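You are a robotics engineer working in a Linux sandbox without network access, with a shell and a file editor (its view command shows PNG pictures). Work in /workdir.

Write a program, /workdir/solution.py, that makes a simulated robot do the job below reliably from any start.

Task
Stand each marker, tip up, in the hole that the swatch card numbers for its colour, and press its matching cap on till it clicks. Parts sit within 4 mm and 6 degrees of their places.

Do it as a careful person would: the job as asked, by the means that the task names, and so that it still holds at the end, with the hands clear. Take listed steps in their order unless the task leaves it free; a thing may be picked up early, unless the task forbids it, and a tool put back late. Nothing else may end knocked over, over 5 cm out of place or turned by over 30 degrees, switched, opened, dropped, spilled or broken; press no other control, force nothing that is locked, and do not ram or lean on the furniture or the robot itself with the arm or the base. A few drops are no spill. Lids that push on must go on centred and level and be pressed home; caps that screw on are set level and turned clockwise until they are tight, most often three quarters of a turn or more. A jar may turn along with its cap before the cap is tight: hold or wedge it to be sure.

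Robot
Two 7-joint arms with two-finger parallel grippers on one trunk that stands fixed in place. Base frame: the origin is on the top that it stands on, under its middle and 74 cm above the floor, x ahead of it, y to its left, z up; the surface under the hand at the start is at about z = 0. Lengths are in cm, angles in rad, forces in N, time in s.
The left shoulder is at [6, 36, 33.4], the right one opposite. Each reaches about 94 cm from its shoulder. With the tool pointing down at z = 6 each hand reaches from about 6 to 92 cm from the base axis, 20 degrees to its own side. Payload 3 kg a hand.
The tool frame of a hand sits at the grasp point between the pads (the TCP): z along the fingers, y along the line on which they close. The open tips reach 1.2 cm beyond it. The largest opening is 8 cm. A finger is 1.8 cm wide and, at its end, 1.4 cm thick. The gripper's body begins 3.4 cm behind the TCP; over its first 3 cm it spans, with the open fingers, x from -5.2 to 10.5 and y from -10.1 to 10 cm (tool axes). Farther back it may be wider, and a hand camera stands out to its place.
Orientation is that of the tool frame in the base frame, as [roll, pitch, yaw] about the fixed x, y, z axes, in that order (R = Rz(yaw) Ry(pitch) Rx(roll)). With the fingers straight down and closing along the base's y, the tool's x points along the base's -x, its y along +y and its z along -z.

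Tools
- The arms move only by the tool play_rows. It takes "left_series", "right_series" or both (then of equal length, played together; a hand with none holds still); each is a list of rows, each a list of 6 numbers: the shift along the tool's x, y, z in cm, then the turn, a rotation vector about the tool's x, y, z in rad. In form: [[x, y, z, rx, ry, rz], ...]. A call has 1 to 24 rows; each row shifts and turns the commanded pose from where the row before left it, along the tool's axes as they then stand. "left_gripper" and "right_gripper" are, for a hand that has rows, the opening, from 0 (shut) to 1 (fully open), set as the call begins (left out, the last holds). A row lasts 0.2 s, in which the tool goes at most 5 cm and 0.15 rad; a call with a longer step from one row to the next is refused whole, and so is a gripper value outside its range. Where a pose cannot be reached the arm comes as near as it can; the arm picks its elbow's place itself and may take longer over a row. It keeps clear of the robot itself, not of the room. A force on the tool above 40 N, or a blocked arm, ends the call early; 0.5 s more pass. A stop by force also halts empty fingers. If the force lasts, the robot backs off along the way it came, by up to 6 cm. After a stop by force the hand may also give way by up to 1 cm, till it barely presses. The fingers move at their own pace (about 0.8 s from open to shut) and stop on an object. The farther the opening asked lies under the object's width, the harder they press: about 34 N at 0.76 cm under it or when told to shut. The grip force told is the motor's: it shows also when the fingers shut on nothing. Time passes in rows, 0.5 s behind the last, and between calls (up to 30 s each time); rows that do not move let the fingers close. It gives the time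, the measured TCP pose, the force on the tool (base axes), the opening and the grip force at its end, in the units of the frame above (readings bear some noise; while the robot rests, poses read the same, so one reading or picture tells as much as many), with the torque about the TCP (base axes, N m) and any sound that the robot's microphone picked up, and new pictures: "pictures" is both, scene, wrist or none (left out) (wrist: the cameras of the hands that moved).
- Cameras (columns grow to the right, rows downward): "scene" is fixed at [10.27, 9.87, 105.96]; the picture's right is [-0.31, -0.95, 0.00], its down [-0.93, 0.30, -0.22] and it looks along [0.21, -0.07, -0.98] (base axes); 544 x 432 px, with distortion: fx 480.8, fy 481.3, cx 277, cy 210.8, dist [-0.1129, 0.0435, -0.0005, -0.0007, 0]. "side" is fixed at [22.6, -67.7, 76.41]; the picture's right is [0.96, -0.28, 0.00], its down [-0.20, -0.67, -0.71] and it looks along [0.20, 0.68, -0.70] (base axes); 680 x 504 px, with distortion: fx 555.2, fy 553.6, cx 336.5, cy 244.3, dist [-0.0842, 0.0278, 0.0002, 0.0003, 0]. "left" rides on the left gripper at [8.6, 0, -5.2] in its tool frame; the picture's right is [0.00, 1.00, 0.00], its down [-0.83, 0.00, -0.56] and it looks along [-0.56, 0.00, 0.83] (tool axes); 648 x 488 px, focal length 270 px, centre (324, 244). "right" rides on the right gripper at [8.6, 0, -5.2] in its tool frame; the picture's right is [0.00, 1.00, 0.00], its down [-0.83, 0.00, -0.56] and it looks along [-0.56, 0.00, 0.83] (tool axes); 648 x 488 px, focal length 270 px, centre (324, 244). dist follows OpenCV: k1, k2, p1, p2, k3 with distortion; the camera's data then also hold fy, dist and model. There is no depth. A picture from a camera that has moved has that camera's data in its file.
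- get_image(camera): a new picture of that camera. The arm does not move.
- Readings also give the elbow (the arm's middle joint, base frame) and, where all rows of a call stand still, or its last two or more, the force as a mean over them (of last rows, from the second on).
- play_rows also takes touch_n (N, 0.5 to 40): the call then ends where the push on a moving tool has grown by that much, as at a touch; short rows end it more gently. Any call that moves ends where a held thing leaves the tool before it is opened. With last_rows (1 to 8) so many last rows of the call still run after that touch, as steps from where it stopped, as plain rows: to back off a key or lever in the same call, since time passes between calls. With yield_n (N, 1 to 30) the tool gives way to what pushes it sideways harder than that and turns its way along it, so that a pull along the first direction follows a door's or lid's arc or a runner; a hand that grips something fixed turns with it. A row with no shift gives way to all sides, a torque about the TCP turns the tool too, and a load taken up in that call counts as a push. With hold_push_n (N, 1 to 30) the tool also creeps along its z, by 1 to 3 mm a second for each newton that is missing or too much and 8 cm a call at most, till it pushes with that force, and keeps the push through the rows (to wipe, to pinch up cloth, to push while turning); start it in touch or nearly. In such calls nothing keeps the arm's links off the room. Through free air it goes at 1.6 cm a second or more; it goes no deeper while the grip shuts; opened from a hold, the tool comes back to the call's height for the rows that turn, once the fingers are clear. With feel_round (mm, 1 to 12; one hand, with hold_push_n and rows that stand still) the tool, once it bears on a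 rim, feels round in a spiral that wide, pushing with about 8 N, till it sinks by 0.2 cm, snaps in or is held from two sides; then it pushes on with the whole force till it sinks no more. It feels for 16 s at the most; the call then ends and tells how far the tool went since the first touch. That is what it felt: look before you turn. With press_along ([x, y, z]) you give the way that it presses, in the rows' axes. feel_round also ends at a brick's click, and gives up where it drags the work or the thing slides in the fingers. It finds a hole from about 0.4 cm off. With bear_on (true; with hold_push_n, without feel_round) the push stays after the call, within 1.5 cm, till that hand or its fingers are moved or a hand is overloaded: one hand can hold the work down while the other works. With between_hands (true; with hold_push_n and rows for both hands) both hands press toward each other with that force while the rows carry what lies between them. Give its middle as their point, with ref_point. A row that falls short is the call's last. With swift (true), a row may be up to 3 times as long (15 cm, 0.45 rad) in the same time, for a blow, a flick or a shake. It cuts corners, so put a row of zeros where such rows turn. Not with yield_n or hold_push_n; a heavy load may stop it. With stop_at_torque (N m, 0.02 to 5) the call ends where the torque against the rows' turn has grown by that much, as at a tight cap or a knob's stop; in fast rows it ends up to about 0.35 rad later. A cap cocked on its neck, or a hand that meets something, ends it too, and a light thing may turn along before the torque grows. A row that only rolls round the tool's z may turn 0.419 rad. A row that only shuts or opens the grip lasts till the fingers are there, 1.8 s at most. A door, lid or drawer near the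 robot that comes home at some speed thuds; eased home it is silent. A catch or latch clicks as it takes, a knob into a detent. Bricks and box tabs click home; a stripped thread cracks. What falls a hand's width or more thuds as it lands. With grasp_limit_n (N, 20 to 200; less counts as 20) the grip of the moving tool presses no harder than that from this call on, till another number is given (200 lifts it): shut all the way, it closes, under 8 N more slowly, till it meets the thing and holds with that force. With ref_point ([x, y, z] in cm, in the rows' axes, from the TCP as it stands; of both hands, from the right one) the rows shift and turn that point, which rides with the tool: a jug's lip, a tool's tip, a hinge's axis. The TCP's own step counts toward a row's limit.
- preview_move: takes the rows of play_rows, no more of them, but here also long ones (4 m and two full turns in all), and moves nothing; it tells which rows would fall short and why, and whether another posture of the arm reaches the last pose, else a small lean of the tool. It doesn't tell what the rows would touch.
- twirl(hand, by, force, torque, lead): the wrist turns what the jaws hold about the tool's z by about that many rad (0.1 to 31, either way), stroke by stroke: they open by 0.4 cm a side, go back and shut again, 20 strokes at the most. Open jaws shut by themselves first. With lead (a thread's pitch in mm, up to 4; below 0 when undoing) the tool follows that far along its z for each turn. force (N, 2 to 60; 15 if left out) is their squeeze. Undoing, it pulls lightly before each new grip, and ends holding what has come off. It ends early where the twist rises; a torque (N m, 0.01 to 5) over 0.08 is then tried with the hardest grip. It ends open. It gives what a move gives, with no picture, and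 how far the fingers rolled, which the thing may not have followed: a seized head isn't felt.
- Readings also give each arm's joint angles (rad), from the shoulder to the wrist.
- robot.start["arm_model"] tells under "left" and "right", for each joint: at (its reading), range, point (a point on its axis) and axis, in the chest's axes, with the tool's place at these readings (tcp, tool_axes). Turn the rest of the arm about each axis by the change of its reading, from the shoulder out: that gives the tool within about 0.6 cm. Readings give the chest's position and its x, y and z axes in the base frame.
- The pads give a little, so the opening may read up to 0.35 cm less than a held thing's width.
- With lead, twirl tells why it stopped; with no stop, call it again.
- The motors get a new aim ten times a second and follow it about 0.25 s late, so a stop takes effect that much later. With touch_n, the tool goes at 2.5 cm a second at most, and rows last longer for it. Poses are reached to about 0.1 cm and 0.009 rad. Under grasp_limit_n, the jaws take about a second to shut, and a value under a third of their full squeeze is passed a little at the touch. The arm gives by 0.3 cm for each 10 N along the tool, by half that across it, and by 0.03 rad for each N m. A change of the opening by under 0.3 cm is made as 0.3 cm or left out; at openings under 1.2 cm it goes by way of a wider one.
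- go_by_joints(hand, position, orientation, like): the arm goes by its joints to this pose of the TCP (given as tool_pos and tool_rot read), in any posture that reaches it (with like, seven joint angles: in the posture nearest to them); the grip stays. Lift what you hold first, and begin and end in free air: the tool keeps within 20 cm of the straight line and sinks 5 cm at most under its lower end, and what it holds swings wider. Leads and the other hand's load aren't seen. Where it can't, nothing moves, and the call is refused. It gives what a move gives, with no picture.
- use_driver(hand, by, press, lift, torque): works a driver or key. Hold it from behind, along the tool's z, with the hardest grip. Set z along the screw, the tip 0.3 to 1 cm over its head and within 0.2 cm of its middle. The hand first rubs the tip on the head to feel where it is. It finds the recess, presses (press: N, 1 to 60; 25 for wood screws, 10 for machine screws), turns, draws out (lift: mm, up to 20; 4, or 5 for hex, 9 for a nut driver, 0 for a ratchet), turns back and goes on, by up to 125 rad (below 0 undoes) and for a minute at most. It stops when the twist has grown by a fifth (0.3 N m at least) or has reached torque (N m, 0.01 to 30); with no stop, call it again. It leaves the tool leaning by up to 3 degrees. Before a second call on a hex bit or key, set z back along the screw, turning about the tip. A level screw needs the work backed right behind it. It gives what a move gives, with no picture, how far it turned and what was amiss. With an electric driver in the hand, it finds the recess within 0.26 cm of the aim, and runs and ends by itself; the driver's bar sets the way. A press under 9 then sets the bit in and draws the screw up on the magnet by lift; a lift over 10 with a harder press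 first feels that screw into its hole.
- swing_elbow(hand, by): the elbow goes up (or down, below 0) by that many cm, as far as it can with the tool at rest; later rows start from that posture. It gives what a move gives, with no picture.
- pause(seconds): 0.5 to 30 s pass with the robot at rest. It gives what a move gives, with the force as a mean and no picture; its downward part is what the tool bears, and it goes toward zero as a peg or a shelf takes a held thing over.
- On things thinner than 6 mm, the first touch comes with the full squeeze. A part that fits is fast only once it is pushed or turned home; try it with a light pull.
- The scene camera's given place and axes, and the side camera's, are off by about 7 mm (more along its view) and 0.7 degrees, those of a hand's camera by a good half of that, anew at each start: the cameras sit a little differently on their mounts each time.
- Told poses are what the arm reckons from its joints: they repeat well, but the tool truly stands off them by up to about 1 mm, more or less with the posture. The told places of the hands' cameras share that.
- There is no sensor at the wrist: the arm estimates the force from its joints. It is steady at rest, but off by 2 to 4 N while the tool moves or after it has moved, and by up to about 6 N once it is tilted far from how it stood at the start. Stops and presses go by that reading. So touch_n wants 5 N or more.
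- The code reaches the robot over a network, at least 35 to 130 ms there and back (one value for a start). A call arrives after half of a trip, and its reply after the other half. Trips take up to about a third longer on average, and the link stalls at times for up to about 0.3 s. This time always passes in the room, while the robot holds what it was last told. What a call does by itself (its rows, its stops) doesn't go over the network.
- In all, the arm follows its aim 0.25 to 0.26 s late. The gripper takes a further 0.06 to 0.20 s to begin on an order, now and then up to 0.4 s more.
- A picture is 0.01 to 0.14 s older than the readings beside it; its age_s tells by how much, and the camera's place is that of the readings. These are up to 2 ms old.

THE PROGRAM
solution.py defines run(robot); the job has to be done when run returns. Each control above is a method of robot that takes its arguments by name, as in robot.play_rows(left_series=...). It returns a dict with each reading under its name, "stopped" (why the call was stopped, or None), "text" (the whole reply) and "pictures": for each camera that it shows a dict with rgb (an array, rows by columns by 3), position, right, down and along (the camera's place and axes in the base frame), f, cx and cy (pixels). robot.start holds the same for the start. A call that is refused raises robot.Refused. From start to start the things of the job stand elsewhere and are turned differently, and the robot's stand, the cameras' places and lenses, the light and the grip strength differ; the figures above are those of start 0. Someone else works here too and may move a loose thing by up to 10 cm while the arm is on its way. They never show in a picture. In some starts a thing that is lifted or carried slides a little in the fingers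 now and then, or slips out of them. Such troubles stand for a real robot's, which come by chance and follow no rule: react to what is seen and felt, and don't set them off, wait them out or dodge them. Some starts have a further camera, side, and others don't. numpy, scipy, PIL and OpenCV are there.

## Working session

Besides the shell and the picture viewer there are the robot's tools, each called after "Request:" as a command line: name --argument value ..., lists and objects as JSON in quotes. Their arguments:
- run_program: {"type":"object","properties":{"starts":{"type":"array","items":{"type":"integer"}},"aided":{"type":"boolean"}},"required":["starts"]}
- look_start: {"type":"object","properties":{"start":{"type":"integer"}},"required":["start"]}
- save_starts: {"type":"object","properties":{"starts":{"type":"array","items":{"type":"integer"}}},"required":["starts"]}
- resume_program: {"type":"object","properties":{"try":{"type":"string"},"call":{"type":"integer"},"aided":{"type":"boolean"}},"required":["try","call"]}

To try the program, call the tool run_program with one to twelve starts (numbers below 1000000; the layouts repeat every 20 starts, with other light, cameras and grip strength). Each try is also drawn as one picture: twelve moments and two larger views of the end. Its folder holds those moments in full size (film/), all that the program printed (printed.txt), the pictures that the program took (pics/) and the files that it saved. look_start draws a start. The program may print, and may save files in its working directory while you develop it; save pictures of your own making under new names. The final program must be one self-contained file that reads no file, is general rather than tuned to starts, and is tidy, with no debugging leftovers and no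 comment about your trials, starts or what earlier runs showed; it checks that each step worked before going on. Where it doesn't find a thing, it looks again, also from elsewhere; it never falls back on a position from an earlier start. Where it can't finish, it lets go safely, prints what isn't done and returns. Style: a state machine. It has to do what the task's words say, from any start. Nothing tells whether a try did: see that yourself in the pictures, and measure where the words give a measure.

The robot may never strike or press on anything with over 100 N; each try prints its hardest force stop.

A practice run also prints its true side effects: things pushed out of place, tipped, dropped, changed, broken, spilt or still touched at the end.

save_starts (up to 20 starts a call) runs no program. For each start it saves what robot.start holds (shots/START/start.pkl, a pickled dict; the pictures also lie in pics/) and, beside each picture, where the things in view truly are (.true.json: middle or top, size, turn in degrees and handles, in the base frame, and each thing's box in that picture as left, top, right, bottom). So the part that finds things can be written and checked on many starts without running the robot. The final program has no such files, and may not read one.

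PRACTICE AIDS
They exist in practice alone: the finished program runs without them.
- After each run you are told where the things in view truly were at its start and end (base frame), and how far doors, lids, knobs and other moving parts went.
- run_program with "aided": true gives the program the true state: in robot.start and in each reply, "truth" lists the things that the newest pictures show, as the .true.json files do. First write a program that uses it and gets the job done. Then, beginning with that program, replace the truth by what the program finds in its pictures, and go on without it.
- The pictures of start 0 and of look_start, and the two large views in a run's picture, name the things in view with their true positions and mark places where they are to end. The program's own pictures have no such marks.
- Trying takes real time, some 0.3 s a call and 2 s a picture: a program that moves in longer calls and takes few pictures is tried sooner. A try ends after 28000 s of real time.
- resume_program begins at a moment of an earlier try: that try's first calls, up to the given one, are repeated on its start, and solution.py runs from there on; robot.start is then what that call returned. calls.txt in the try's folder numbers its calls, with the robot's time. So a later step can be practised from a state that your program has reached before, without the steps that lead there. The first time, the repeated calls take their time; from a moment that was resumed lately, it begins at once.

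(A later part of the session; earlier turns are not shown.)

```bash
cd /workdir && cmp solution.py runs/023_start147/solution.py && cp solution.py dev/solution_run023.py && rm -rf dev/src_v23 && cp -r src dev/src_v23; python3 dev/seq.py $(ls runs | grep ^023_); ls dev; wc -l src/*
```

```text
start140  S082lsss A115l(35,15). A144r(35,-20). A172l(33,24). A200r(33,-29). A228l(43,22). A255r(49,-28)lll10 A282r(46,-30) S286rs A291r(48,-31). A315r(44,13) A337l(45,3). A366r(35,-16). A392l(35,20). A418r(33,-25). A444l(33,28). A472r(44,-5)lll8 A499r(47,-17) A512r(50,-30). A536r(48,-22) A552r(45,-11). A579l(47,22) A593l(40,21). B617l
start144  S097lsss A135l(30,15). A163r(30,-20). A191l(28,24). A218r(28,-30). A248l(40,2). A276r(47,-29). A305l(37,8) A323l(40,9). A349l(43,31) A365l(39,9). A396r(30,-16). A423l(30,20). A447r(28,-25). A472l(28,29). A495l(42,-2) A516r(36,-22). A542r(45,-12) A558r(41,-11). A587l(45,12) A607r(35,21). A633l(44,22) A653r(35,21). B678l
start145  S089lsss A124l(30,20). A153r(30,-15). A180l(28,29). A207r(28,-25). A231r(44,11). A256r(36,-5). A285l(43,21). A312l(47,-11) A329l(40,14). A358r(30,-11). A383l(30,25). A410r(28,-20). A435l(28,34). A459l(42,28). A484l(45,36). A511l(45,2) A525l(39,10). A551r(45,-16) A566r(35,-17). B595l
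start147  S082lsss A117l(52,-12) A138l(35,5). A166r(35,-31). A194l(33,14). A222r(33,-40). A248r(46,-11). A275l(46,2)lll10 A303r(48,-37). A327r(43,-16) S341rsssssssssssssssss A427r(35,-26). A451l(35,9). A476r(33,-35). A503l(33,18). A525l(45,-5). A549l(52,21) S560lsssssssssssssssssss A685r(57,-47). A710l(50,2) A724l(45,-0). B748l S752lssssssssssssssssssssssssssssssssssssssss B1014l S1022rssssssssssssssssssssssssssssssssss A1200l(47,12) S1210lsssssss A1247l(48,13) S1250lsssssssssss A1297l(48,12) S1300lsssssssssss A1346l(48,13) S1349lsssssssssss A1394l(48,13) S1397lsssssssssss A1443l(48,13) S1446lsssssssssss A1491l(48,13) S1494lsssssssssss A1540l(48,13) S1543lsssssssssssssss B1605l
start148  S097lsss A126r(45,-18) A149l(30,15). A176r(30,-21). A204l(28,24). A232r(28,-29). A257r(43,-30). A284l(43,36). A311l(35,1) A327l(39,3). A359r(43,-4) A377l(43,22) S385ls A392l(43,12) A413r(36,-18). A439r(30,-16). A464l(30,20). A488r(28,-25). A513l(28,29). A540r(39,-9) A542r(39,-9). A569l(43,29). A596l(37,31). A623r(45,-14) A639r(45,-30) A641r(45,-30). B667l
start150  S089lsss A104l(30,5). A132r(30,-31). A161l(28,14). A189r(28,-40). A215l(43,5). A241l(37,-8) A260r(39,-10). A286r(43,-15) A303r(42,-19). A329l(36,6)lll10 A359r(30,-26). A389l(30,10). A414r(28,-35). A440l(28,19). A468r(42,11). A491r(42,-39). A520l(30,22). A546r(42,-34) A562r(43,-38). B591l
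start154  S094lsss A132l(30,15). A160r(30,-21). A188l(28,24). A216r(28,-30). A245l(39,5). A274r(43,-24)lll10 A306l(46,-14) A330r(39,-4)lll10 A362l(36,18) A379l(43,27). A408r(30,-16). A434l(30,20). A459r(28,-25). A484l(28,29). A508l(41,16)lll8 A534l(45,37). A559r(43,-10) A576r(35,20). A598r(45,-18) S608rsss B624l S633rsss B647l S657rsss B671l
start155  S090lsssss A129l(30,20). A157r(30,-15). A184l(28,29). A211r(28,-25). A237l(39,36). A266r(42,-6) A280r(35,-16). A308r(43,-23) A324r(39,-6). A354l(47,42) A368l(45,34) A370l(45,33)lll8 A401r(30,-11). A427l(30,25). A454r(28,-20). A478l(28,34). A503l(35,11). A527l(42,20). A553l(44,10) A575r(35,22). A600r(41,3) A614r(39,-6). B641l
start156  S093lsss A130l(30,15). A158r(30,-21). A186l(28,24). A213r(28,-30). A242l(40,3). A263l(44,7). A288l(46,25) A306l(39,7). A333l(39,37) A345l(37,32). A373r(30,-16). A399l(30,20). A423r(28,-25). A449l(28,29). A475r(44,-2). A498r(42,20). A520r(45,-30). A547l(46,34) A564l(39,10). B589l
start159  S086rs A100l(30,31) A116l(35,10). A144r(35,-26). A172l(33,19). A199r(33,-34). A223r(50,7)lll11 A252l(35,27). A278r(40,0) A296r(40,-35). A322l(47,-26) A345r(40,-26)lll10 A374r(35,-21). A400l(35,15)lll8 A427r(33,-30). A452l(33,24). A476l(47,27) S484ls A491l(46,4) A505l(44,6). A529l(50,13) A553r(44,-7) A557r(44,-7). A579r(53,-34) A595r(40,-33). A620l(51,22) A636l(47,27) A638l(47,26). B659l
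start172  S085lsss A118l(49,-10) A137l(45,-9) A152l(35,20). A179r(35,-15). A205l(33,29). A233r(33,-24). A258r(44,2). A282r(44,-5). A311l(46,17). A339l(48,34) A341l(48,34). A369l(35,25). A394r(33,-20). A419l(33,34). A443l(28,-11) A467r(40,-22). A491r(49,22)lll10 A518r(49,-5) A533r(44,-7). A558r(38,-7) A571r(44,-6). A596r(51,-15) A613r(40,-20). B638l
start192  S083lsss A105r(37,-7) A130l(49,-10) A149l(45,-9) A167l(35,20). A193r(35,-16). A220l(33,29). A246r(33,-25). A271r(44,2). A297l(46,17). A324l(48,34). A352l(42,37). A379r(35,-11). A405l(35,24). A430r(33,-20). A454l(33,33). A480r(44,-5) A482r(44,-5). A505r(49,22). A529r(49,-5) A544r(44,-7). A568r(51,-15) A582r(40,-16). B609l
b1.py
b10.py
b11.py
b12.py
b13.py
b2.py
b3.py
b4.py
b5.py
b6.py
b7.py
b8.py
b9.py
base.py
bench.py
build.sh
cache
cal8.pkl
cal_009_start20.pkl
cal_009_start22.pkl
cal_009_start23.pkl
cal_009_start24.pkl
cal_010_start20.pkl
cal_010_start26.pkl
cal_010_start39.pkl
cal_011_start21.pkl
cal_011_start27.pkl
cal_011_start29.pkl
cal_011_start31.pkl
cal_011_start32.pkl
cal_011_start34.pkl
cal_011_start35.pkl
cal_011_start37.pkl
cal_011_start38.pkl
cal_011_start43.pkl
cal_011_start48.pkl
cal_011_start56.pkl
cal_012_start18.pkl
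cal_012_start2.pkl
cal_012_start25.pkl
cal_012_start4.pkl
cal_012_start6.pkl
cal_012_start9.pkl
e0.npy
e1.py
e2.py
e3.py
e4.py
e5.py
faults.py
h1.pkl
h2.pkl
h3.pkl
h4.pkl
h5.pkl
h6.pkl
job_009_start22.pkl
job_011_start31.pkl
job_011_start35.pkl
job_011_start56.pkl
kin.py
lib.py
m1.png
m2.png
m_held.png
m_slid.png
m_stand.png
mont.py
nopegs.py
o1.py
o1.txt
o2.py
o2.txt
o3.py
o3.txt
o4.txt
o5a.txt
o5b.txt
o6a.txt
o6b.txt
odd.py
p1.py
p2.py
p3.py
p4.py
p5.py
p5_c1.txt
p5_c2.txt
p6.py
p6_c1.txt
p6_c2.txt
p7.py
p7a.txt
p7b.txt
p7c.txt
p7d.txt
p7e.txt
p7f.txt
p7n.py
p8.py
p8a.txt
p8b.txt
p9.py
q1.py
q2.py
q3.py
q4.py
q5.py
q6.py
q7.py
rec.py
replay.py
s1.py
s1a.txt
s1b.txt
s2.py
s3.py
s4.py
s5.py
s6.py
s7.py
scenes0.png
scenes12.png
scenes18.png
scenes6.png
seq.py
show.py
solution_run013.py
solution_run015.py
solution_run019.py
solution_run020.py
solution_run021.py
solution_run023.py
src_v10
src_v11
src_v12b
src_v13
src_v14
src_v15
src_v18
src_v19
src_v20
src_v21
src_v23
src_v9
story.py
t1.py
t2.py
t3.py
t4.py
t5.py
t6.py
trace.py
u1.py
u2.py
u2a.pkl
u2a.txt
u2b.pkl
u2b.txt
u3.py
u3a.txt
u3b.txt
u4.py
u4a.txt
u4b.txt
u5.py
u6.py
u6.sh
u6a_after.txt
u6a_before.txt
u6b_after.txt
u6b_before.txt
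v1.py
v2.py
v3.py
v4.py
v5.py
v6.py
v7.py
wedge.py
    79 src/a_basics.py
   207 src/b_arm.py
   222 src/c_view.py
   221 src/d_parts.py
   238 src/e_scene.py
   445 src/f_plan.py
   181 src/g_find.py
   466 src/h_job.py
  2059 total
```

View /workdir/runs/023_start147/film.png

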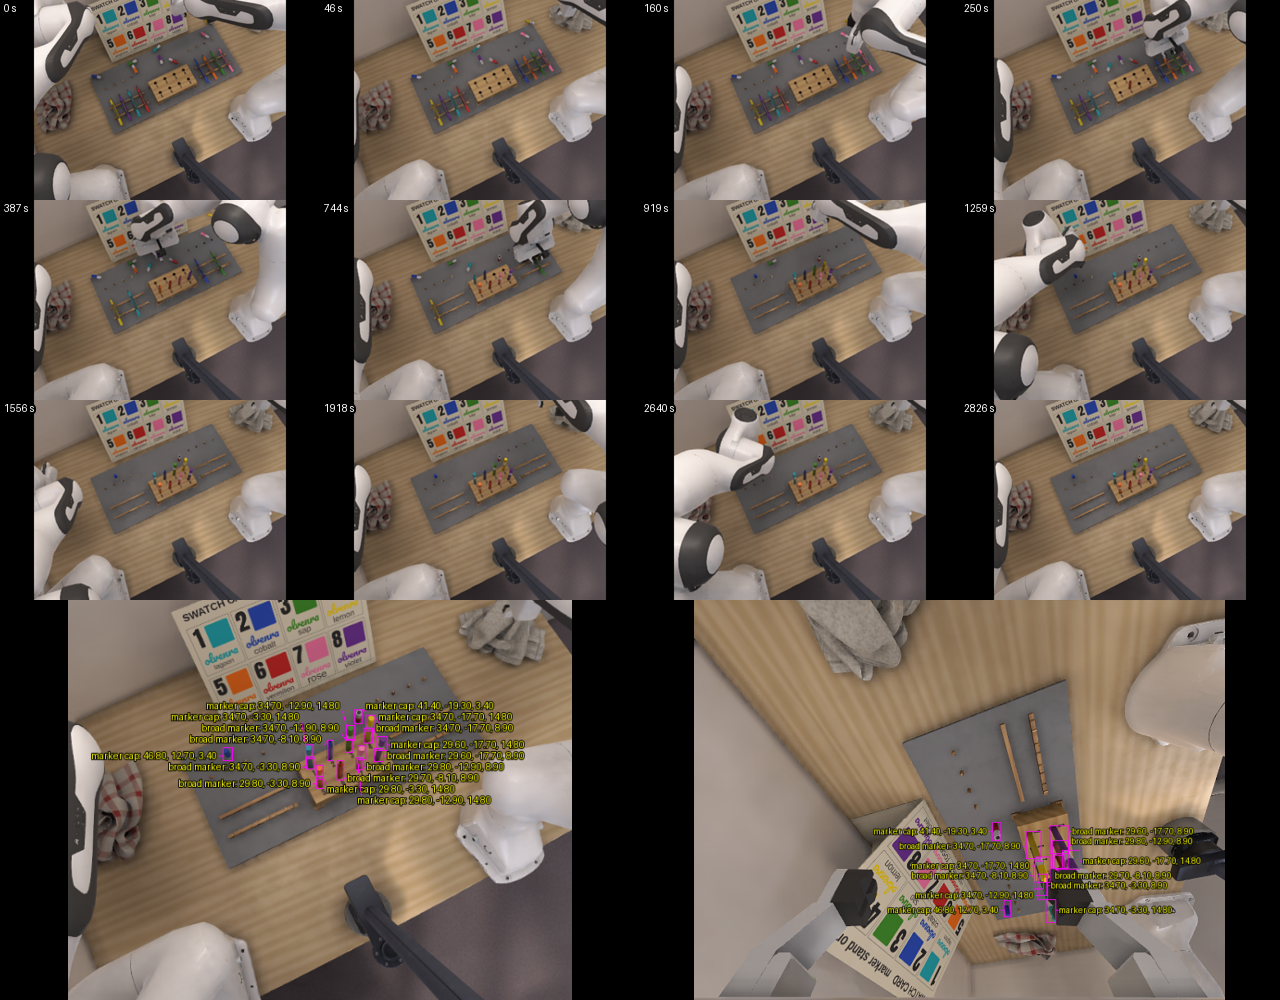

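View /workdir/runs/023_start154/film.png

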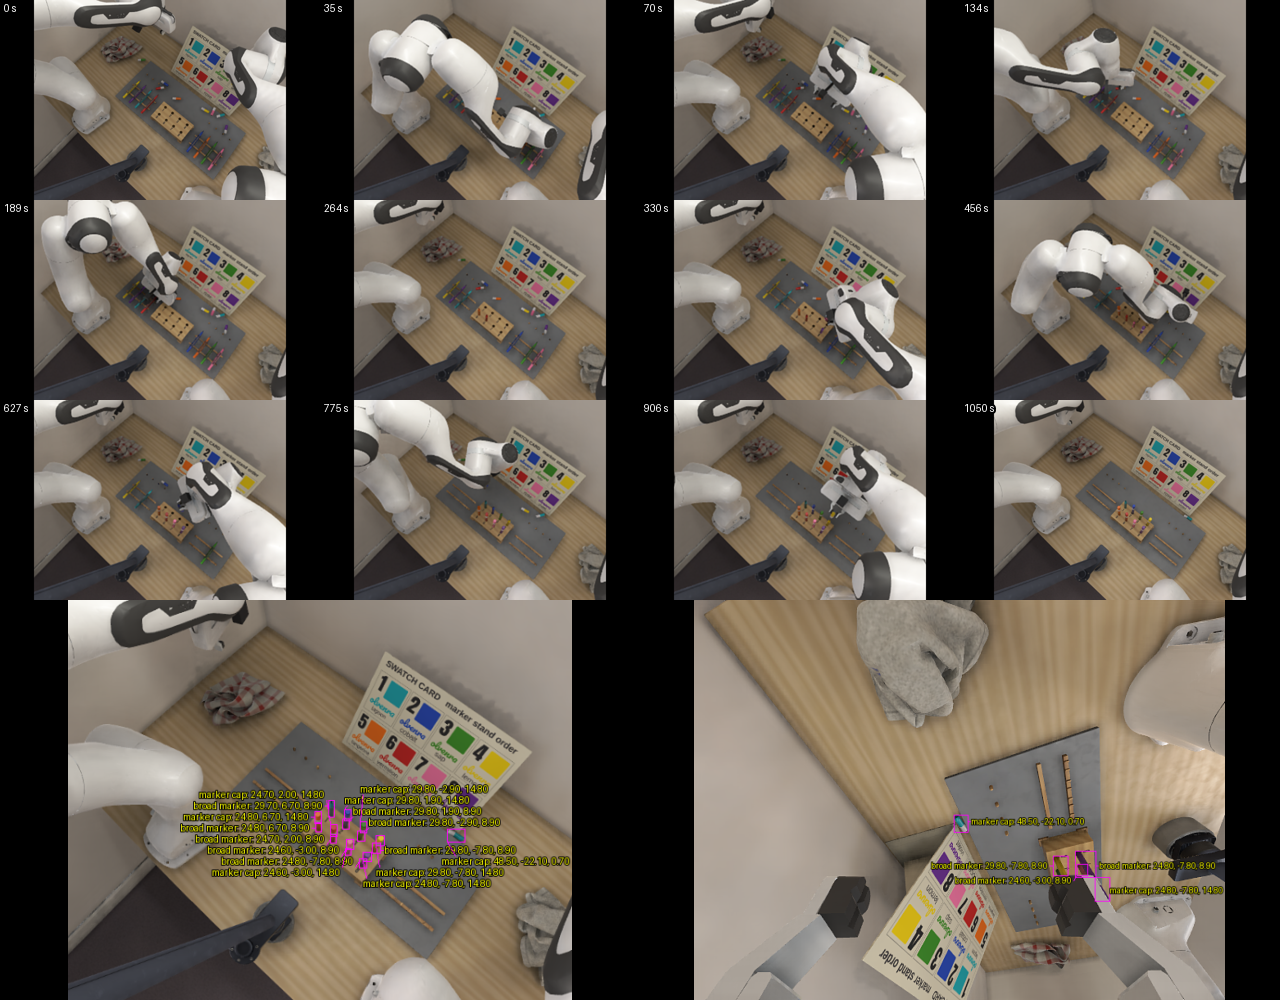

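```bash
cd /workdir && cat src/a_basics.py src/b_arm.py src/c_view.py
```

```text
"""Stand eight markers in the holes that the swatch card gives their colours, and cap them.

Lengths are in cm, forces in N, and headings and tilts in degrees.
"""
from collections import namedtuple
from contextlib import suppress
from enum import Enum, auto
from functools import cache, partial
from heapq import heappop, heappush, merge
from itertools import chain, islice, product

import cv2
import numpy as np
from scipy.optimize import least_squares, linear_sum_assignment
from scipy.spatial import cKDTree
from scipy.spatial.transform import Rotation

UP = np.array([0.0, 0.0, 1.0])


# ---------------------------------------------------------------- geometry

def unit(v):
    return v / np.maximum(np.linalg.norm(v, axis=-1, keepdims=True), 1e-9)


def direction(heading):
    """The level unit vector(s) with this heading."""
    a = np.radians(heading)
    return np.stack([np.cos(a), np.sin(a), np.zeros_like(a)], axis=-1)


def heading_of(v):
    return float(np.degrees(np.arctan2(v[1], v[0])))


def turn_about(axis, angle):
    x, y, z = axis
    cross = np.array([[0, -z, y], [z, 0, -x], [-y, x, 0]])
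    return np.eye(3) + np.sin(angle) * cross + (1 - np.cos(angle)) * cross @ cross


def turn_between(a, b):
    """The rotation vector, in the axes of a, that turns frame a into frame b."""
    return Rotation.from_matrix(a.T @ b).as_rotvec()


def tool_frame(az, tilt):
    """Tool axes with the fingers closing level: the camera's side heads to az and is raised by tilt."""
    a, t = np.radians(az), np.radians(tilt)
    ca, sa, ct, st = np.cos(a), np.sin(a), np.cos(t), np.sin(t)
    return np.array([[ca * ct, sa, ca * st], [sa * ct, -ca, sa * st], [st, 0.0, -ct]])


class Pose(namedtuple("Pose", "pos az tilt")):
    """A pose of the TCP."""

    @property
    def rot(self):
        return tool_frame(self.az, self.tilt)

    def shifted(self, by):
        return self._replace(pos=self.pos + by)

    def raised(self, by):
        return self.shifted(by * UP)

    def at_height(self, z):
        return self.raised(z - self.pos[2])

    def towards(self, other, share):
        return Pose(*(a + (b - a) * share for a, b in zip(self, other)))

    def line_to(self, other, step, turn):
        """Poses on the way to other, at most step cm and turn rad apart."""
        angle = np.radians(np.hypot(other.az - self.az, other.tilt - self.tilt))
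        n = int(np.ceil(max(np.linalg.norm(other.pos - self.pos) / step, angle / turn, 1)))
        return [self.towards(other, (i + 1) / n) for i in range(n)]


# ---------------------------------------------------------------- arms

LENS = np.array([8.6, 0.0, -5.2])          # the hand camera's place in the tool frame
LENS_AIM = np.array([-0.56, 0.0, 0.83])    # and the way it looks
WRIST_BULGE = 7.5                          # how far the forearm stands out to one side at the wrist
FULL_OPENING = 8.0
ROWS_PER_CALL = 24


def camera_pose(eye, az, tilt):
    """The tool pose that puts the hand camera at eye."""
    return Pose(np.asarray(eye, float) - tool_frame(az, tilt) @ LENS, az, tilt)


def viewing_pose(target, az, tilt, distance, ahead=0.0):
    """The tool pose that shows target from this distance, ahead degrees clear of the picture's middle."""
    return camera_pose(target - distance * tool_frame(az, tilt + ahead) @ LENS_AIM, az, tilt)


class Arm:
    """One arm: its kinematics, its last readings and the pose it was last told."""

    def __init__(self, robot, name):
        self.robot, self.name = robot, name
        self.side = 1 if name == "left" else -1
        model = robot.start["arm_model"][name]
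        chest = np.array(robot.start["chest position"])
        self.joint_zero = np.array(model["at"])
        self.joint_range = np.array(model["range"])
        self.joint_points = np.array(model["point"]) + chest
        self.joint_axes = unit(np.array(model["axis"]))
        self.zero_pos = np.array(model["tcp"]) + chest
        self.zero_rot = Rotation.from_matrix(np.array(model["tool_axes"]).T).as_matrix()
        self.mount = np.zeros(6)           # correction of the camera's told place: shift and turn
        self.gains = np.ones(3)            # its white balance
        self.elbow_limit = self.side * self.joint_points[0, 1] + 5    # how far out to its side the elbow may go
        self.clicked = False
        self.read(robot.start)
        self.next_opening = None           # set as the next rows begin
        self.aim_pos, self.aim_rot = self.pos, self.rot
        self.pose = Pose(self.pos, 180.0, 0.0)
        self.adopt_reading()
        rest = self.joints * [0, 1, 0, 1, 0, 1, 0]
        self.postures = [(Pose(self.forward(rest)[0], 180.0, 0.0), rest)]

    def read(self, reply):
        self.pos = np.array(reply[self.name + "_tool_pos"], float)
        self.rot = Rotation.from_euler("xyz", reply[self.name + "_tool_rot"]).as_matrix()
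        self.joints = np.array(reply[self.name + "_joint angles"], float)
        self.force = np.array(reply[self.name + "_contact_force"], float)
        self.width = reply[self.name + "_width"]
        self.stopped = reply.get("stopped")
        heard = str(reply.get("heard") or "")
        self.clicked = self.clicked or "snap" in heard or "click" in heard

    def adopt_reading(self):
        """Take the measured pose for the commanded one."""
        self.aim_pos, self.aim_rot = self.pos, self.rot
        az = heading_of(self.rot[:, 1]) + 90
        az += 360 * round((self.pose.az - az) / 360)
        self.pose = Pose(self.pos, az, np.degrees(np.arctan2(self.rot[2, 0], -self.rot[2, 2])))

    def wound(self, pose):
        """The pose with its heading counted the way round that the wrist turns to it."""
        middle = 180 - 80 * self.side
        return pose._replace(az=middle + (pose.az - middle + 180) % 360 - 180)

    def mirrored(self, az):
        """For a heading of the left hand, the one that mirrors it on this side."""
        return 180 + self.side * (az - 180)

    def forward(self, joints):
        """TCP position and axes, and each joint's point and axis."""
        rot, shift, points, axes = np.eye(3), np.zeros(3), [], []
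        for point, axis, angle in zip(self.joint_points, self.joint_axes, joints - self.joint_zero):
            points.append(rot @ point + shift)
            axes.append(rot @ axis)
            turn = turn_about(axis, angle)
            shift = shift + rot @ (point - turn @ point)
            rot = rot @ turn
        return rot @ self.zero_pos + shift, rot @ self.zero_rot, np.array(points), np.array(axes)

    def links(self, joints):
        """The middle lines of the arm, by their ends: four for the forearm and wrist, then the upper arm and the hand."""
        pos, rot, points, axes = self.forward(joints)
        shoulder, elbow, wrist, flange = points[[1, 3, 5, 6]]
        bulge, palm = wrist - self.side * WRIST_BULGE * axes[5], pos - 8 * rot[:, 2]
        return np.array([(elbow, wrist), (elbow, bulge), (wrist, bulge), (wrist, flange),
                         (shoulder, elbow), (flange, palm), (palm - 7 * rot[:, 1], palm + 7 * rot[:, 1])])

    def leeway(self, joints):
        return np.minimum(joints - self.joint_range[:, 0], self.joint_range[:, 1] - joints)

    def solve(self, joints, pose, upright):
        """The least change of the joints that reaches a nearby pose, or None near their limits."""
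        want = pose.rot
        for _ in range(7):
            pos, rot, points, axes = self.forward(joints)
            error = np.r_[(pose.pos - pos) / 100, 0.5 * np.cross(rot.T, want.T).sum(axis=0)]
            if np.abs(error).max() < 2e-3:
                inside = self.side * points[3, 1] < self.elbow_limit
                return joints if self.leeway(joints).min() > 0.06 and joints[3] > 0.8 and inside else None
            jacobian = np.vstack([np.cross(axes, pos - points).T / 100, axes.T])
            jacobian[:, 2] *= not upright
            change = jacobian.T @ np.linalg.solve(jacobian @ jacobian.T + 1e-5 * np.eye(6), error)
            if np.abs(change).max() > 0.9:
                return None
            joints = joints + change
        return None

    def track(self, joints, poses, upright):
        """The joints at each of these poses in turn, as far as they can be reached."""
        reached = []
        for pose in poses:
            joints = self.solve(joints, pose, upright)
            if joints is None:
                break
            reached.append(joints)
        return reached

    def posture(self, pose):
        """The joints that reach pose with the elbow upright, or None. It works from the nearest known pose."""
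        def distance(known):
            return np.abs(known[0].pos - pose.pos).sum() + (abs(known[0].az - pose.az) + abs(known[0].tilt - pose.tilt)) / 3

        for known in (min(self.postures, key=distance), self.postures[0]):
            poses = known[0].line_to(pose, 8, 0.3)
            reached = self.track(known[1], poses, True)
            if len(reached) == len(poses):
                if distance(known) > 25:
                    self.postures.append((pose, reached[-1]))
                return reached[-1]
        return None

    def straighten(self):
        """Bring the elbow back upright, with the tool in free air."""
        joints, pose = self.posture(self.pose), self.pose
        if joints is None or np.abs(joints - self.joints).max() < 0.1:
            return
        try:
            self.read(self.robot.go_by_joints(
                hand=self.name, position=pose.pos.tolist(), like=joints.tolist(),
                orientation=Rotation.from_matrix(pose.rot).as_euler("xyz").tolist()))
        except self.robot.Refused:
            return
        self.adopt_reading()

    def fly(self, goal):
        """Go straight to goal through free air, keeping the elbow from drifting. True if it got there."""
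        def rows_ahead():
            reached = self.track(self.joints, poses[:ROWS_PER_CALL], False)
            return next((i for i, joints in enumerate(reached) if abs(joints[2]) > 0.6), len(reached))

        poses = self.pose.line_to(goal, 4.0, 0.125) + [goal]
        while poses:
            if rows_ahead() < min(3, len(poses)):
                self.straighten()
            count = max(rows_ahead(), 3)
            if not self.play(poses[:count]):
                return False
            poses = poses[count:]
        return True

    def play(self, poses, **options):
        """Play one row for each pose. True if they all ran."""
        if self.next_opening is not None:
            options[self.name + "_gripper"] = float(min(self.next_opening / FULL_OPENING, 1))
            self.next_opening = None
        for first in range(0, len(poses), ROWS_PER_CALL):
            rows = []
            for self.pose in poses[first:first + ROWS_PER_CALL]:
                rot = self.pose.rot
                shift = self.aim_rot.T @ (self.pose.pos - self.aim_pos)
                rows.append([*shift.tolist(), *turn_between(self.aim_rot, rot).tolist()])
                self.aim_pos, self.aim_rot = self.pose.pos, rot
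            self.read(self.robot.play_rows(**{self.name + "_series": rows}, **options))
            lag, twist = self.pos - self.aim_pos, turn_between(self.aim_rot, self.rot)
            if self.stopped or np.linalg.norm(lag) > 1.5 or np.linalg.norm(twist) > 0.08:
                self.adopt_reading()
                return False
            if np.linalg.norm(self.force) < 6:
                # The commanded pose is never told: in free air the readings keep its reckoning true.
                self.aim_pos = self.aim_pos + 0.3 * lag
                self.aim_rot = self.aim_rot @ Rotation.from_rotvec(0.3 * twist).as_matrix()
        return True

    def move(self, *corners, step=4.0, turn=0.125, **options):
        """Go through these poses in straight lines, resting for a row at each corner."""
        poses, at = [], self.pose
        for corner in corners:
            poses += at.line_to(corner, step, turn) + [corner]
            at = corner
        return self.play(poses, **options)

    def feel(self, pose, force=6.0, step=0.5):
        """Go slowly to pose. True if something was touched on the way."""
        return not self.play(self.pose.line_to(pose, step, 0.05), touch_n=force)

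    def set_fingers(self, opening):
        """False if a stop halted them on the way."""
        self.next_opening = opening
        return self.play([self.pose] * 3)

    def picture(self):
        return self.robot.get_image(camera=self.name)["pictures"][self.name]


# ---------------------------------------------------------------- pictures

BODY_EDGE = np.array([(2.15, -8, -3.4), (2.15, 8, -3.4)])    # of the gripper, at the bottom of the picture
WOOD_HUE = 35


def box_corners(low, high):
    return np.array(list(product(*zip(low, high))), float)


def finger_boxes(opening):
    """One finger as boxes (low and high corner) in the tool frame, from tip to root."""
    half = opening / 2
    return [((-0.9, half, -0.8), (0.9, half + 1.45, 1.2)),
            ((-0.95, half + 0.2, -1.6), (0.95, half + 2.1, -0.8)),
            ((-1.05, half + 0.6, -3.4), (1.05, half + 2.7, -1.6))]


def sample(image, uv):
    """The image, interpolated at these pixel places."""
    flat = np.asarray(uv, np.float32).reshape(-1, 2)
    rows = np.resize(flat, (len(flat) // 1024 + 1, 1024, 2))
    values = cv2.remap(image, rows, None, cv2.INTER_LINEAR, borderMode=cv2.BORDER_REPLICATE)
    return values.reshape(-1, *image.shape[2:])[:len(flat)].reshape(*uv.shape[:-1], *image.shape[2:])


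def plane_grid(centre, half_u, half_v, cell, u=(1, 0, 0), v=(0, 1, 0)):
    """Points of a rectangle round centre; rows run along u, columns along v."""
    a = np.arange(-round(half_u / cell), round(half_u / cell) + 1) * cell
    b = np.arange(-round(half_v / cell), round(half_v / cell) + 1) * cell
    return centre + a[:, None, None] * np.asarray(u) + b[None, :, None] * np.asarray(v)


def blobs(mask, least):
    """The pixel indices of each connected patch of the mask that has so many pixels."""
    count, labels, stats, _ = cv2.connectedComponentsWithStats(mask.astype(np.uint8))
    return [np.nonzero(labels == i) for i in range(1, count) if stats[i, cv2.CC_STAT_AREA] >= least]


def disc(radius):
    size = 2 * int(round(radius)) + 1
    return cv2.getStructuringElement(cv2.MORPH_ELLIPSE, (size, size))


class View:
    """A picture from a hand camera, with the place that it was taken from."""

    def __init__(self, arm):
        picture = arm.picture()
        self.arm = arm
        self.raw = cv2.GaussianBlur(np.asarray(picture["rgb"], np.float32), (0, 0), 0.6)
        self.told_eye = np.array(picture["position"], float)
        axes = np.column_stack([picture["right"], picture["down"], picture["along"]])
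        self.told_rot = Rotation.from_matrix(axes).as_matrix()
        self.focal = picture["f"]
        self.middle = np.array([picture["cx"], picture["cy"]]) - 0.5
        self.tool_pos, self.tool_rot, self.opening = arm.pos, arm.rot, arm.width
        self.calibrate()

    def place(self, mount):
        self.eye = self.told_eye + self.told_rot @ mount[:3]
        self.rot = self.told_rot @ Rotation.from_rotvec(mount[3:]).as_matrix()

    def calibrate(self):
        """Apply what is known of the camera by now."""
        self.place(self.arm.mount)
        self.rgb = self.raw * self.arm.gains.astype(np.float32)
        hand = np.zeros(self.raw.shape[:2], np.uint8)
        for (low, high), side in product(finger_boxes(self.opening), (1, -1)):
            corners = self.tool_pos + (box_corners(low, high) * [1, side, 1]) @ self.tool_rot.T
            cv2.fillConvexPoly(hand, cv2.convexHull(self.project(corners).astype(np.int32)), 1)
        hand[int(self.project(self.tool_pos + BODY_EDGE @ self.tool_rot.T)[:, 1].min()):] = 1
        self.unblocked = 1 - cv2.dilate(hand, disc(3)).astype(np.float32)
        self.unblocked[:2] = self.unblocked[-2:] = self.unblocked[:, :2] = self.unblocked[:, -2:] = 0

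    def project(self, points):
        local = (points - self.eye) @ self.rot
        return self.middle + self.focal * local[..., :2] / np.maximum(local[..., 2:], 0.05)

    def rays(self, uv):
        flat = (uv - self.middle) / self.focal
        return unit(np.concatenate([flat, np.ones_like(flat[..., :1])], axis=-1) @ self.rot.T)

    def at_height(self, uv, z):
        rays = self.rays(uv)
        return self.eye + rays * (z - self.eye[2]) / np.minimum(rays[..., 2:], -1e-3)

    def shows(self, points):
        """Which of these points are in the picture and not behind the hand."""
        return sample(self.unblocked, self.project(points)) > 0.99

    def colours(self, points):
        return sample(self.rgb, self.project(points))

    def steepness(self, points):
        """The sine of the angle at which the camera looks down on these points."""
        return -unit(points - self.eye)[..., 2]


def hue_and_saturation(rgb):
    """Hue in degrees, and saturation from 0 to 1."""
    red, green, blue = np.moveaxis(rgb, -1, 0)
    hue = np.degrees(np.arctan2(np.sqrt(3) * (green - blue), 2 * red - green - blue)) % 360
    top = rgb.max(axis=-1)
    return hue, (top - rgb.min(axis=-1)) / (top + 4)


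def hue_gap(a, b):
    return (a - b + 180) % 360 - 180


def ramp(value, low, high):
    return np.clip((value - low) / (high - low), 0, 1)


def wooden(rgb):
    hue, saturation = hue_and_saturation(rgb)
    return (np.abs(hue_gap(hue, WOOD_HUE)) < 9) & (saturation > 0.17)


# ---------------------------------------------------------------- the block's holes

HOLE_COUNT = 8
HOLE_RADIUS = 0.72
HOLE_DEPTH = 3.6
BLOCK_HEIGHT = 4.2
MAT_THICKNESS = 1.1


def hole_response(view, grid, cell):
    """How much each point of a level grid looks like the middle of a dark hole in a light top."""
    red = view.colours(grid)[..., 0]
    radius = HOLE_RADIUS / cell
    core = cv2.dilate(red, disc(0.62 * radius))
    ring = disc(1.6 * radius).astype(np.float32)
    ring -= cv2.copyMakeBorder(disc(1.2 * radius), *[(len(ring) - len(disc(1.2 * radius))) // 2] * 4, cv2.BORDER_CONSTANT)
    rim = cv2.filter2D(red, -1, ring / ring.sum())
    return np.clip(1 - core / (rim + 1), 0, 1) * view.shows(grid)


def find_holes(view):
    """The holes' rough places, in an order of rows, from a view of the whole work place; or None."""
    cell, top = 0.1, BLOCK_HEIGHT + MAT_THICKNESS
    grid = plane_grid(np.array([view.eye[0] - 8, view.eye[1], top]), 26, 36, cell)
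    response = cv2.GaussianBlur(hole_response(view, grid, cell), (0, 0), 1.5)
    hue, saturation = hue_and_saturation(view.colours(grid))
    warm = (np.abs(hue_gap(hue, WOOD_HUE)) < 20) & (saturation > 0.22)
    response *= cv2.blur(warm.astype(np.float32), (33, 33)) > 0.7
    peaks = (response == cv2.dilate(response, disc(2.5 / cell))) & (response > 0.15)
    points, strength = grid[peaks], response[peaks]
    points = points[np.argsort(-strength)[:HOLE_COUNT + 3]]
    for middle in points:
        group = points[np.linalg.norm(points - middle, axis=1) < 12][:HOLE_COUNT]
        if len(group) < HOLE_COUNT:
            continue
        spread = group - group.mean(axis=0)
        along, across = np.linalg.svd(spread)[2][:2]
        rows = np.argsort(spread @ across).reshape(2, -1)
        if np.ptp((spread @ across)[rows], axis=1).max() < 0.8:
            return np.concatenate([group[row[np.argsort(spread[row] @ along)]] for row in rows])
    return None


def spot_holes(view, holes, reach=1.0):
    """Where the picture shows holes that are expected within reach of these places: {index: pixel}."""
    cell = 0.08
    seen = [i for i, hole in enumerate(holes)
            if view.steepness(hole) > 0.35 and view.shows(plane_grid(hole, 1, 1, 1)).all()]
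    if not seen:
        return {}
    edge = int(1.3 / cell)
    grids = [plane_grid(holes[i], reach + 1.3, reach + 1.3, cell) for i in seen]
    total = sum(hole_response(view, grid, cell) for grid in grids)[edge:-edge, edge:-edge]
    best = np.unravel_index(cv2.GaussianBlur(total, (0, 0), 1.5).argmax(), total.shape)
    spokes, radii = direction(np.arange(0, 360, 10.0)), np.arange(0.3, 1.15, 0.025)
    found = {}
    for i, grid in zip(seen, grids):
        centre = grid[best[0] + edge, best[1] + edge]
        for _ in range(3):
            red = view.colours(centre + spokes[:, None] * radii[:, None])[..., 0]
            rise = cv2.GaussianBlur(np.gradient(red, axis=1), (0, 0), sigmaX=2.0, sigmaY=0.1)
            rim, weights = radii[rise.argmax(axis=1)], np.ones(len(spokes))
            terms = np.column_stack([spokes[:, :2], weights])
            for _ in range(5):
                fit = np.linalg.lstsq(terms * weights[:, None], rim * weights, rcond=None)[0]
                misfit = np.abs(terms @ fit - rim)
                weights = 1 / (1 + (misfit / 0.05) ** 2)
            centre = centre + [fit[0], fit[1], 0]
        dark = np.median(red[:, :6]) < 0.75 * np.median(red[:, -6:])
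        if dark and abs(fit[2] - HOLE_RADIUS) < 0.14 and np.quantile(misfit, 0.75) < 0.06:
            found[i] = view.project(centre)
    return found


def calibrate_cameras(views, holes):
    """Fit the cameras' mounts and the holes' places to all views. The holes, or None if they disagree."""
    arms = list(dict.fromkeys(view.arm for view in views))
    likely = np.tile([0.5, 0.5, 0.8, 0.01, 0.01, 0.01], len(arms))

    def unpack(x):
        for arm, mount in zip(arms, x[:len(likely)].reshape(-1, 6)):
            arm.mount = mount
        for view in views:
            view.place(view.arm.mount)
        return np.column_stack([x[len(likely):-1].reshape(-1, 2), np.full(len(holes), x[-1])])

    def errors(x):
        points = unpack(x)
        misses = [view.project(points[list(spots)]) - list(spots.values())
                  for view, spots in zip(views, sightings) if spots]
        return np.concatenate([np.concatenate(misses).ravel(), 0.5 * x[:len(likely)] / likely])

    for reach in (1.2, 0.4):
        sightings = [spot_holes(view, holes, reach) for view in views]
        if any(sum(len(s) >= 4 for v, s in zip(views, sightings) if v.arm is arm) < 3 for arm in arms):
            return None
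        start = np.concatenate([*(arm.mount for arm in arms), holes[:, :2].ravel(), holes[:1, 2]])
        fit = least_squares(errors, start, loss="soft_l1", x_scale="jac")
        holes = unpack(fit.x)
    return holes if np.median(np.abs(fit.fun)) < 0.8 else None
```

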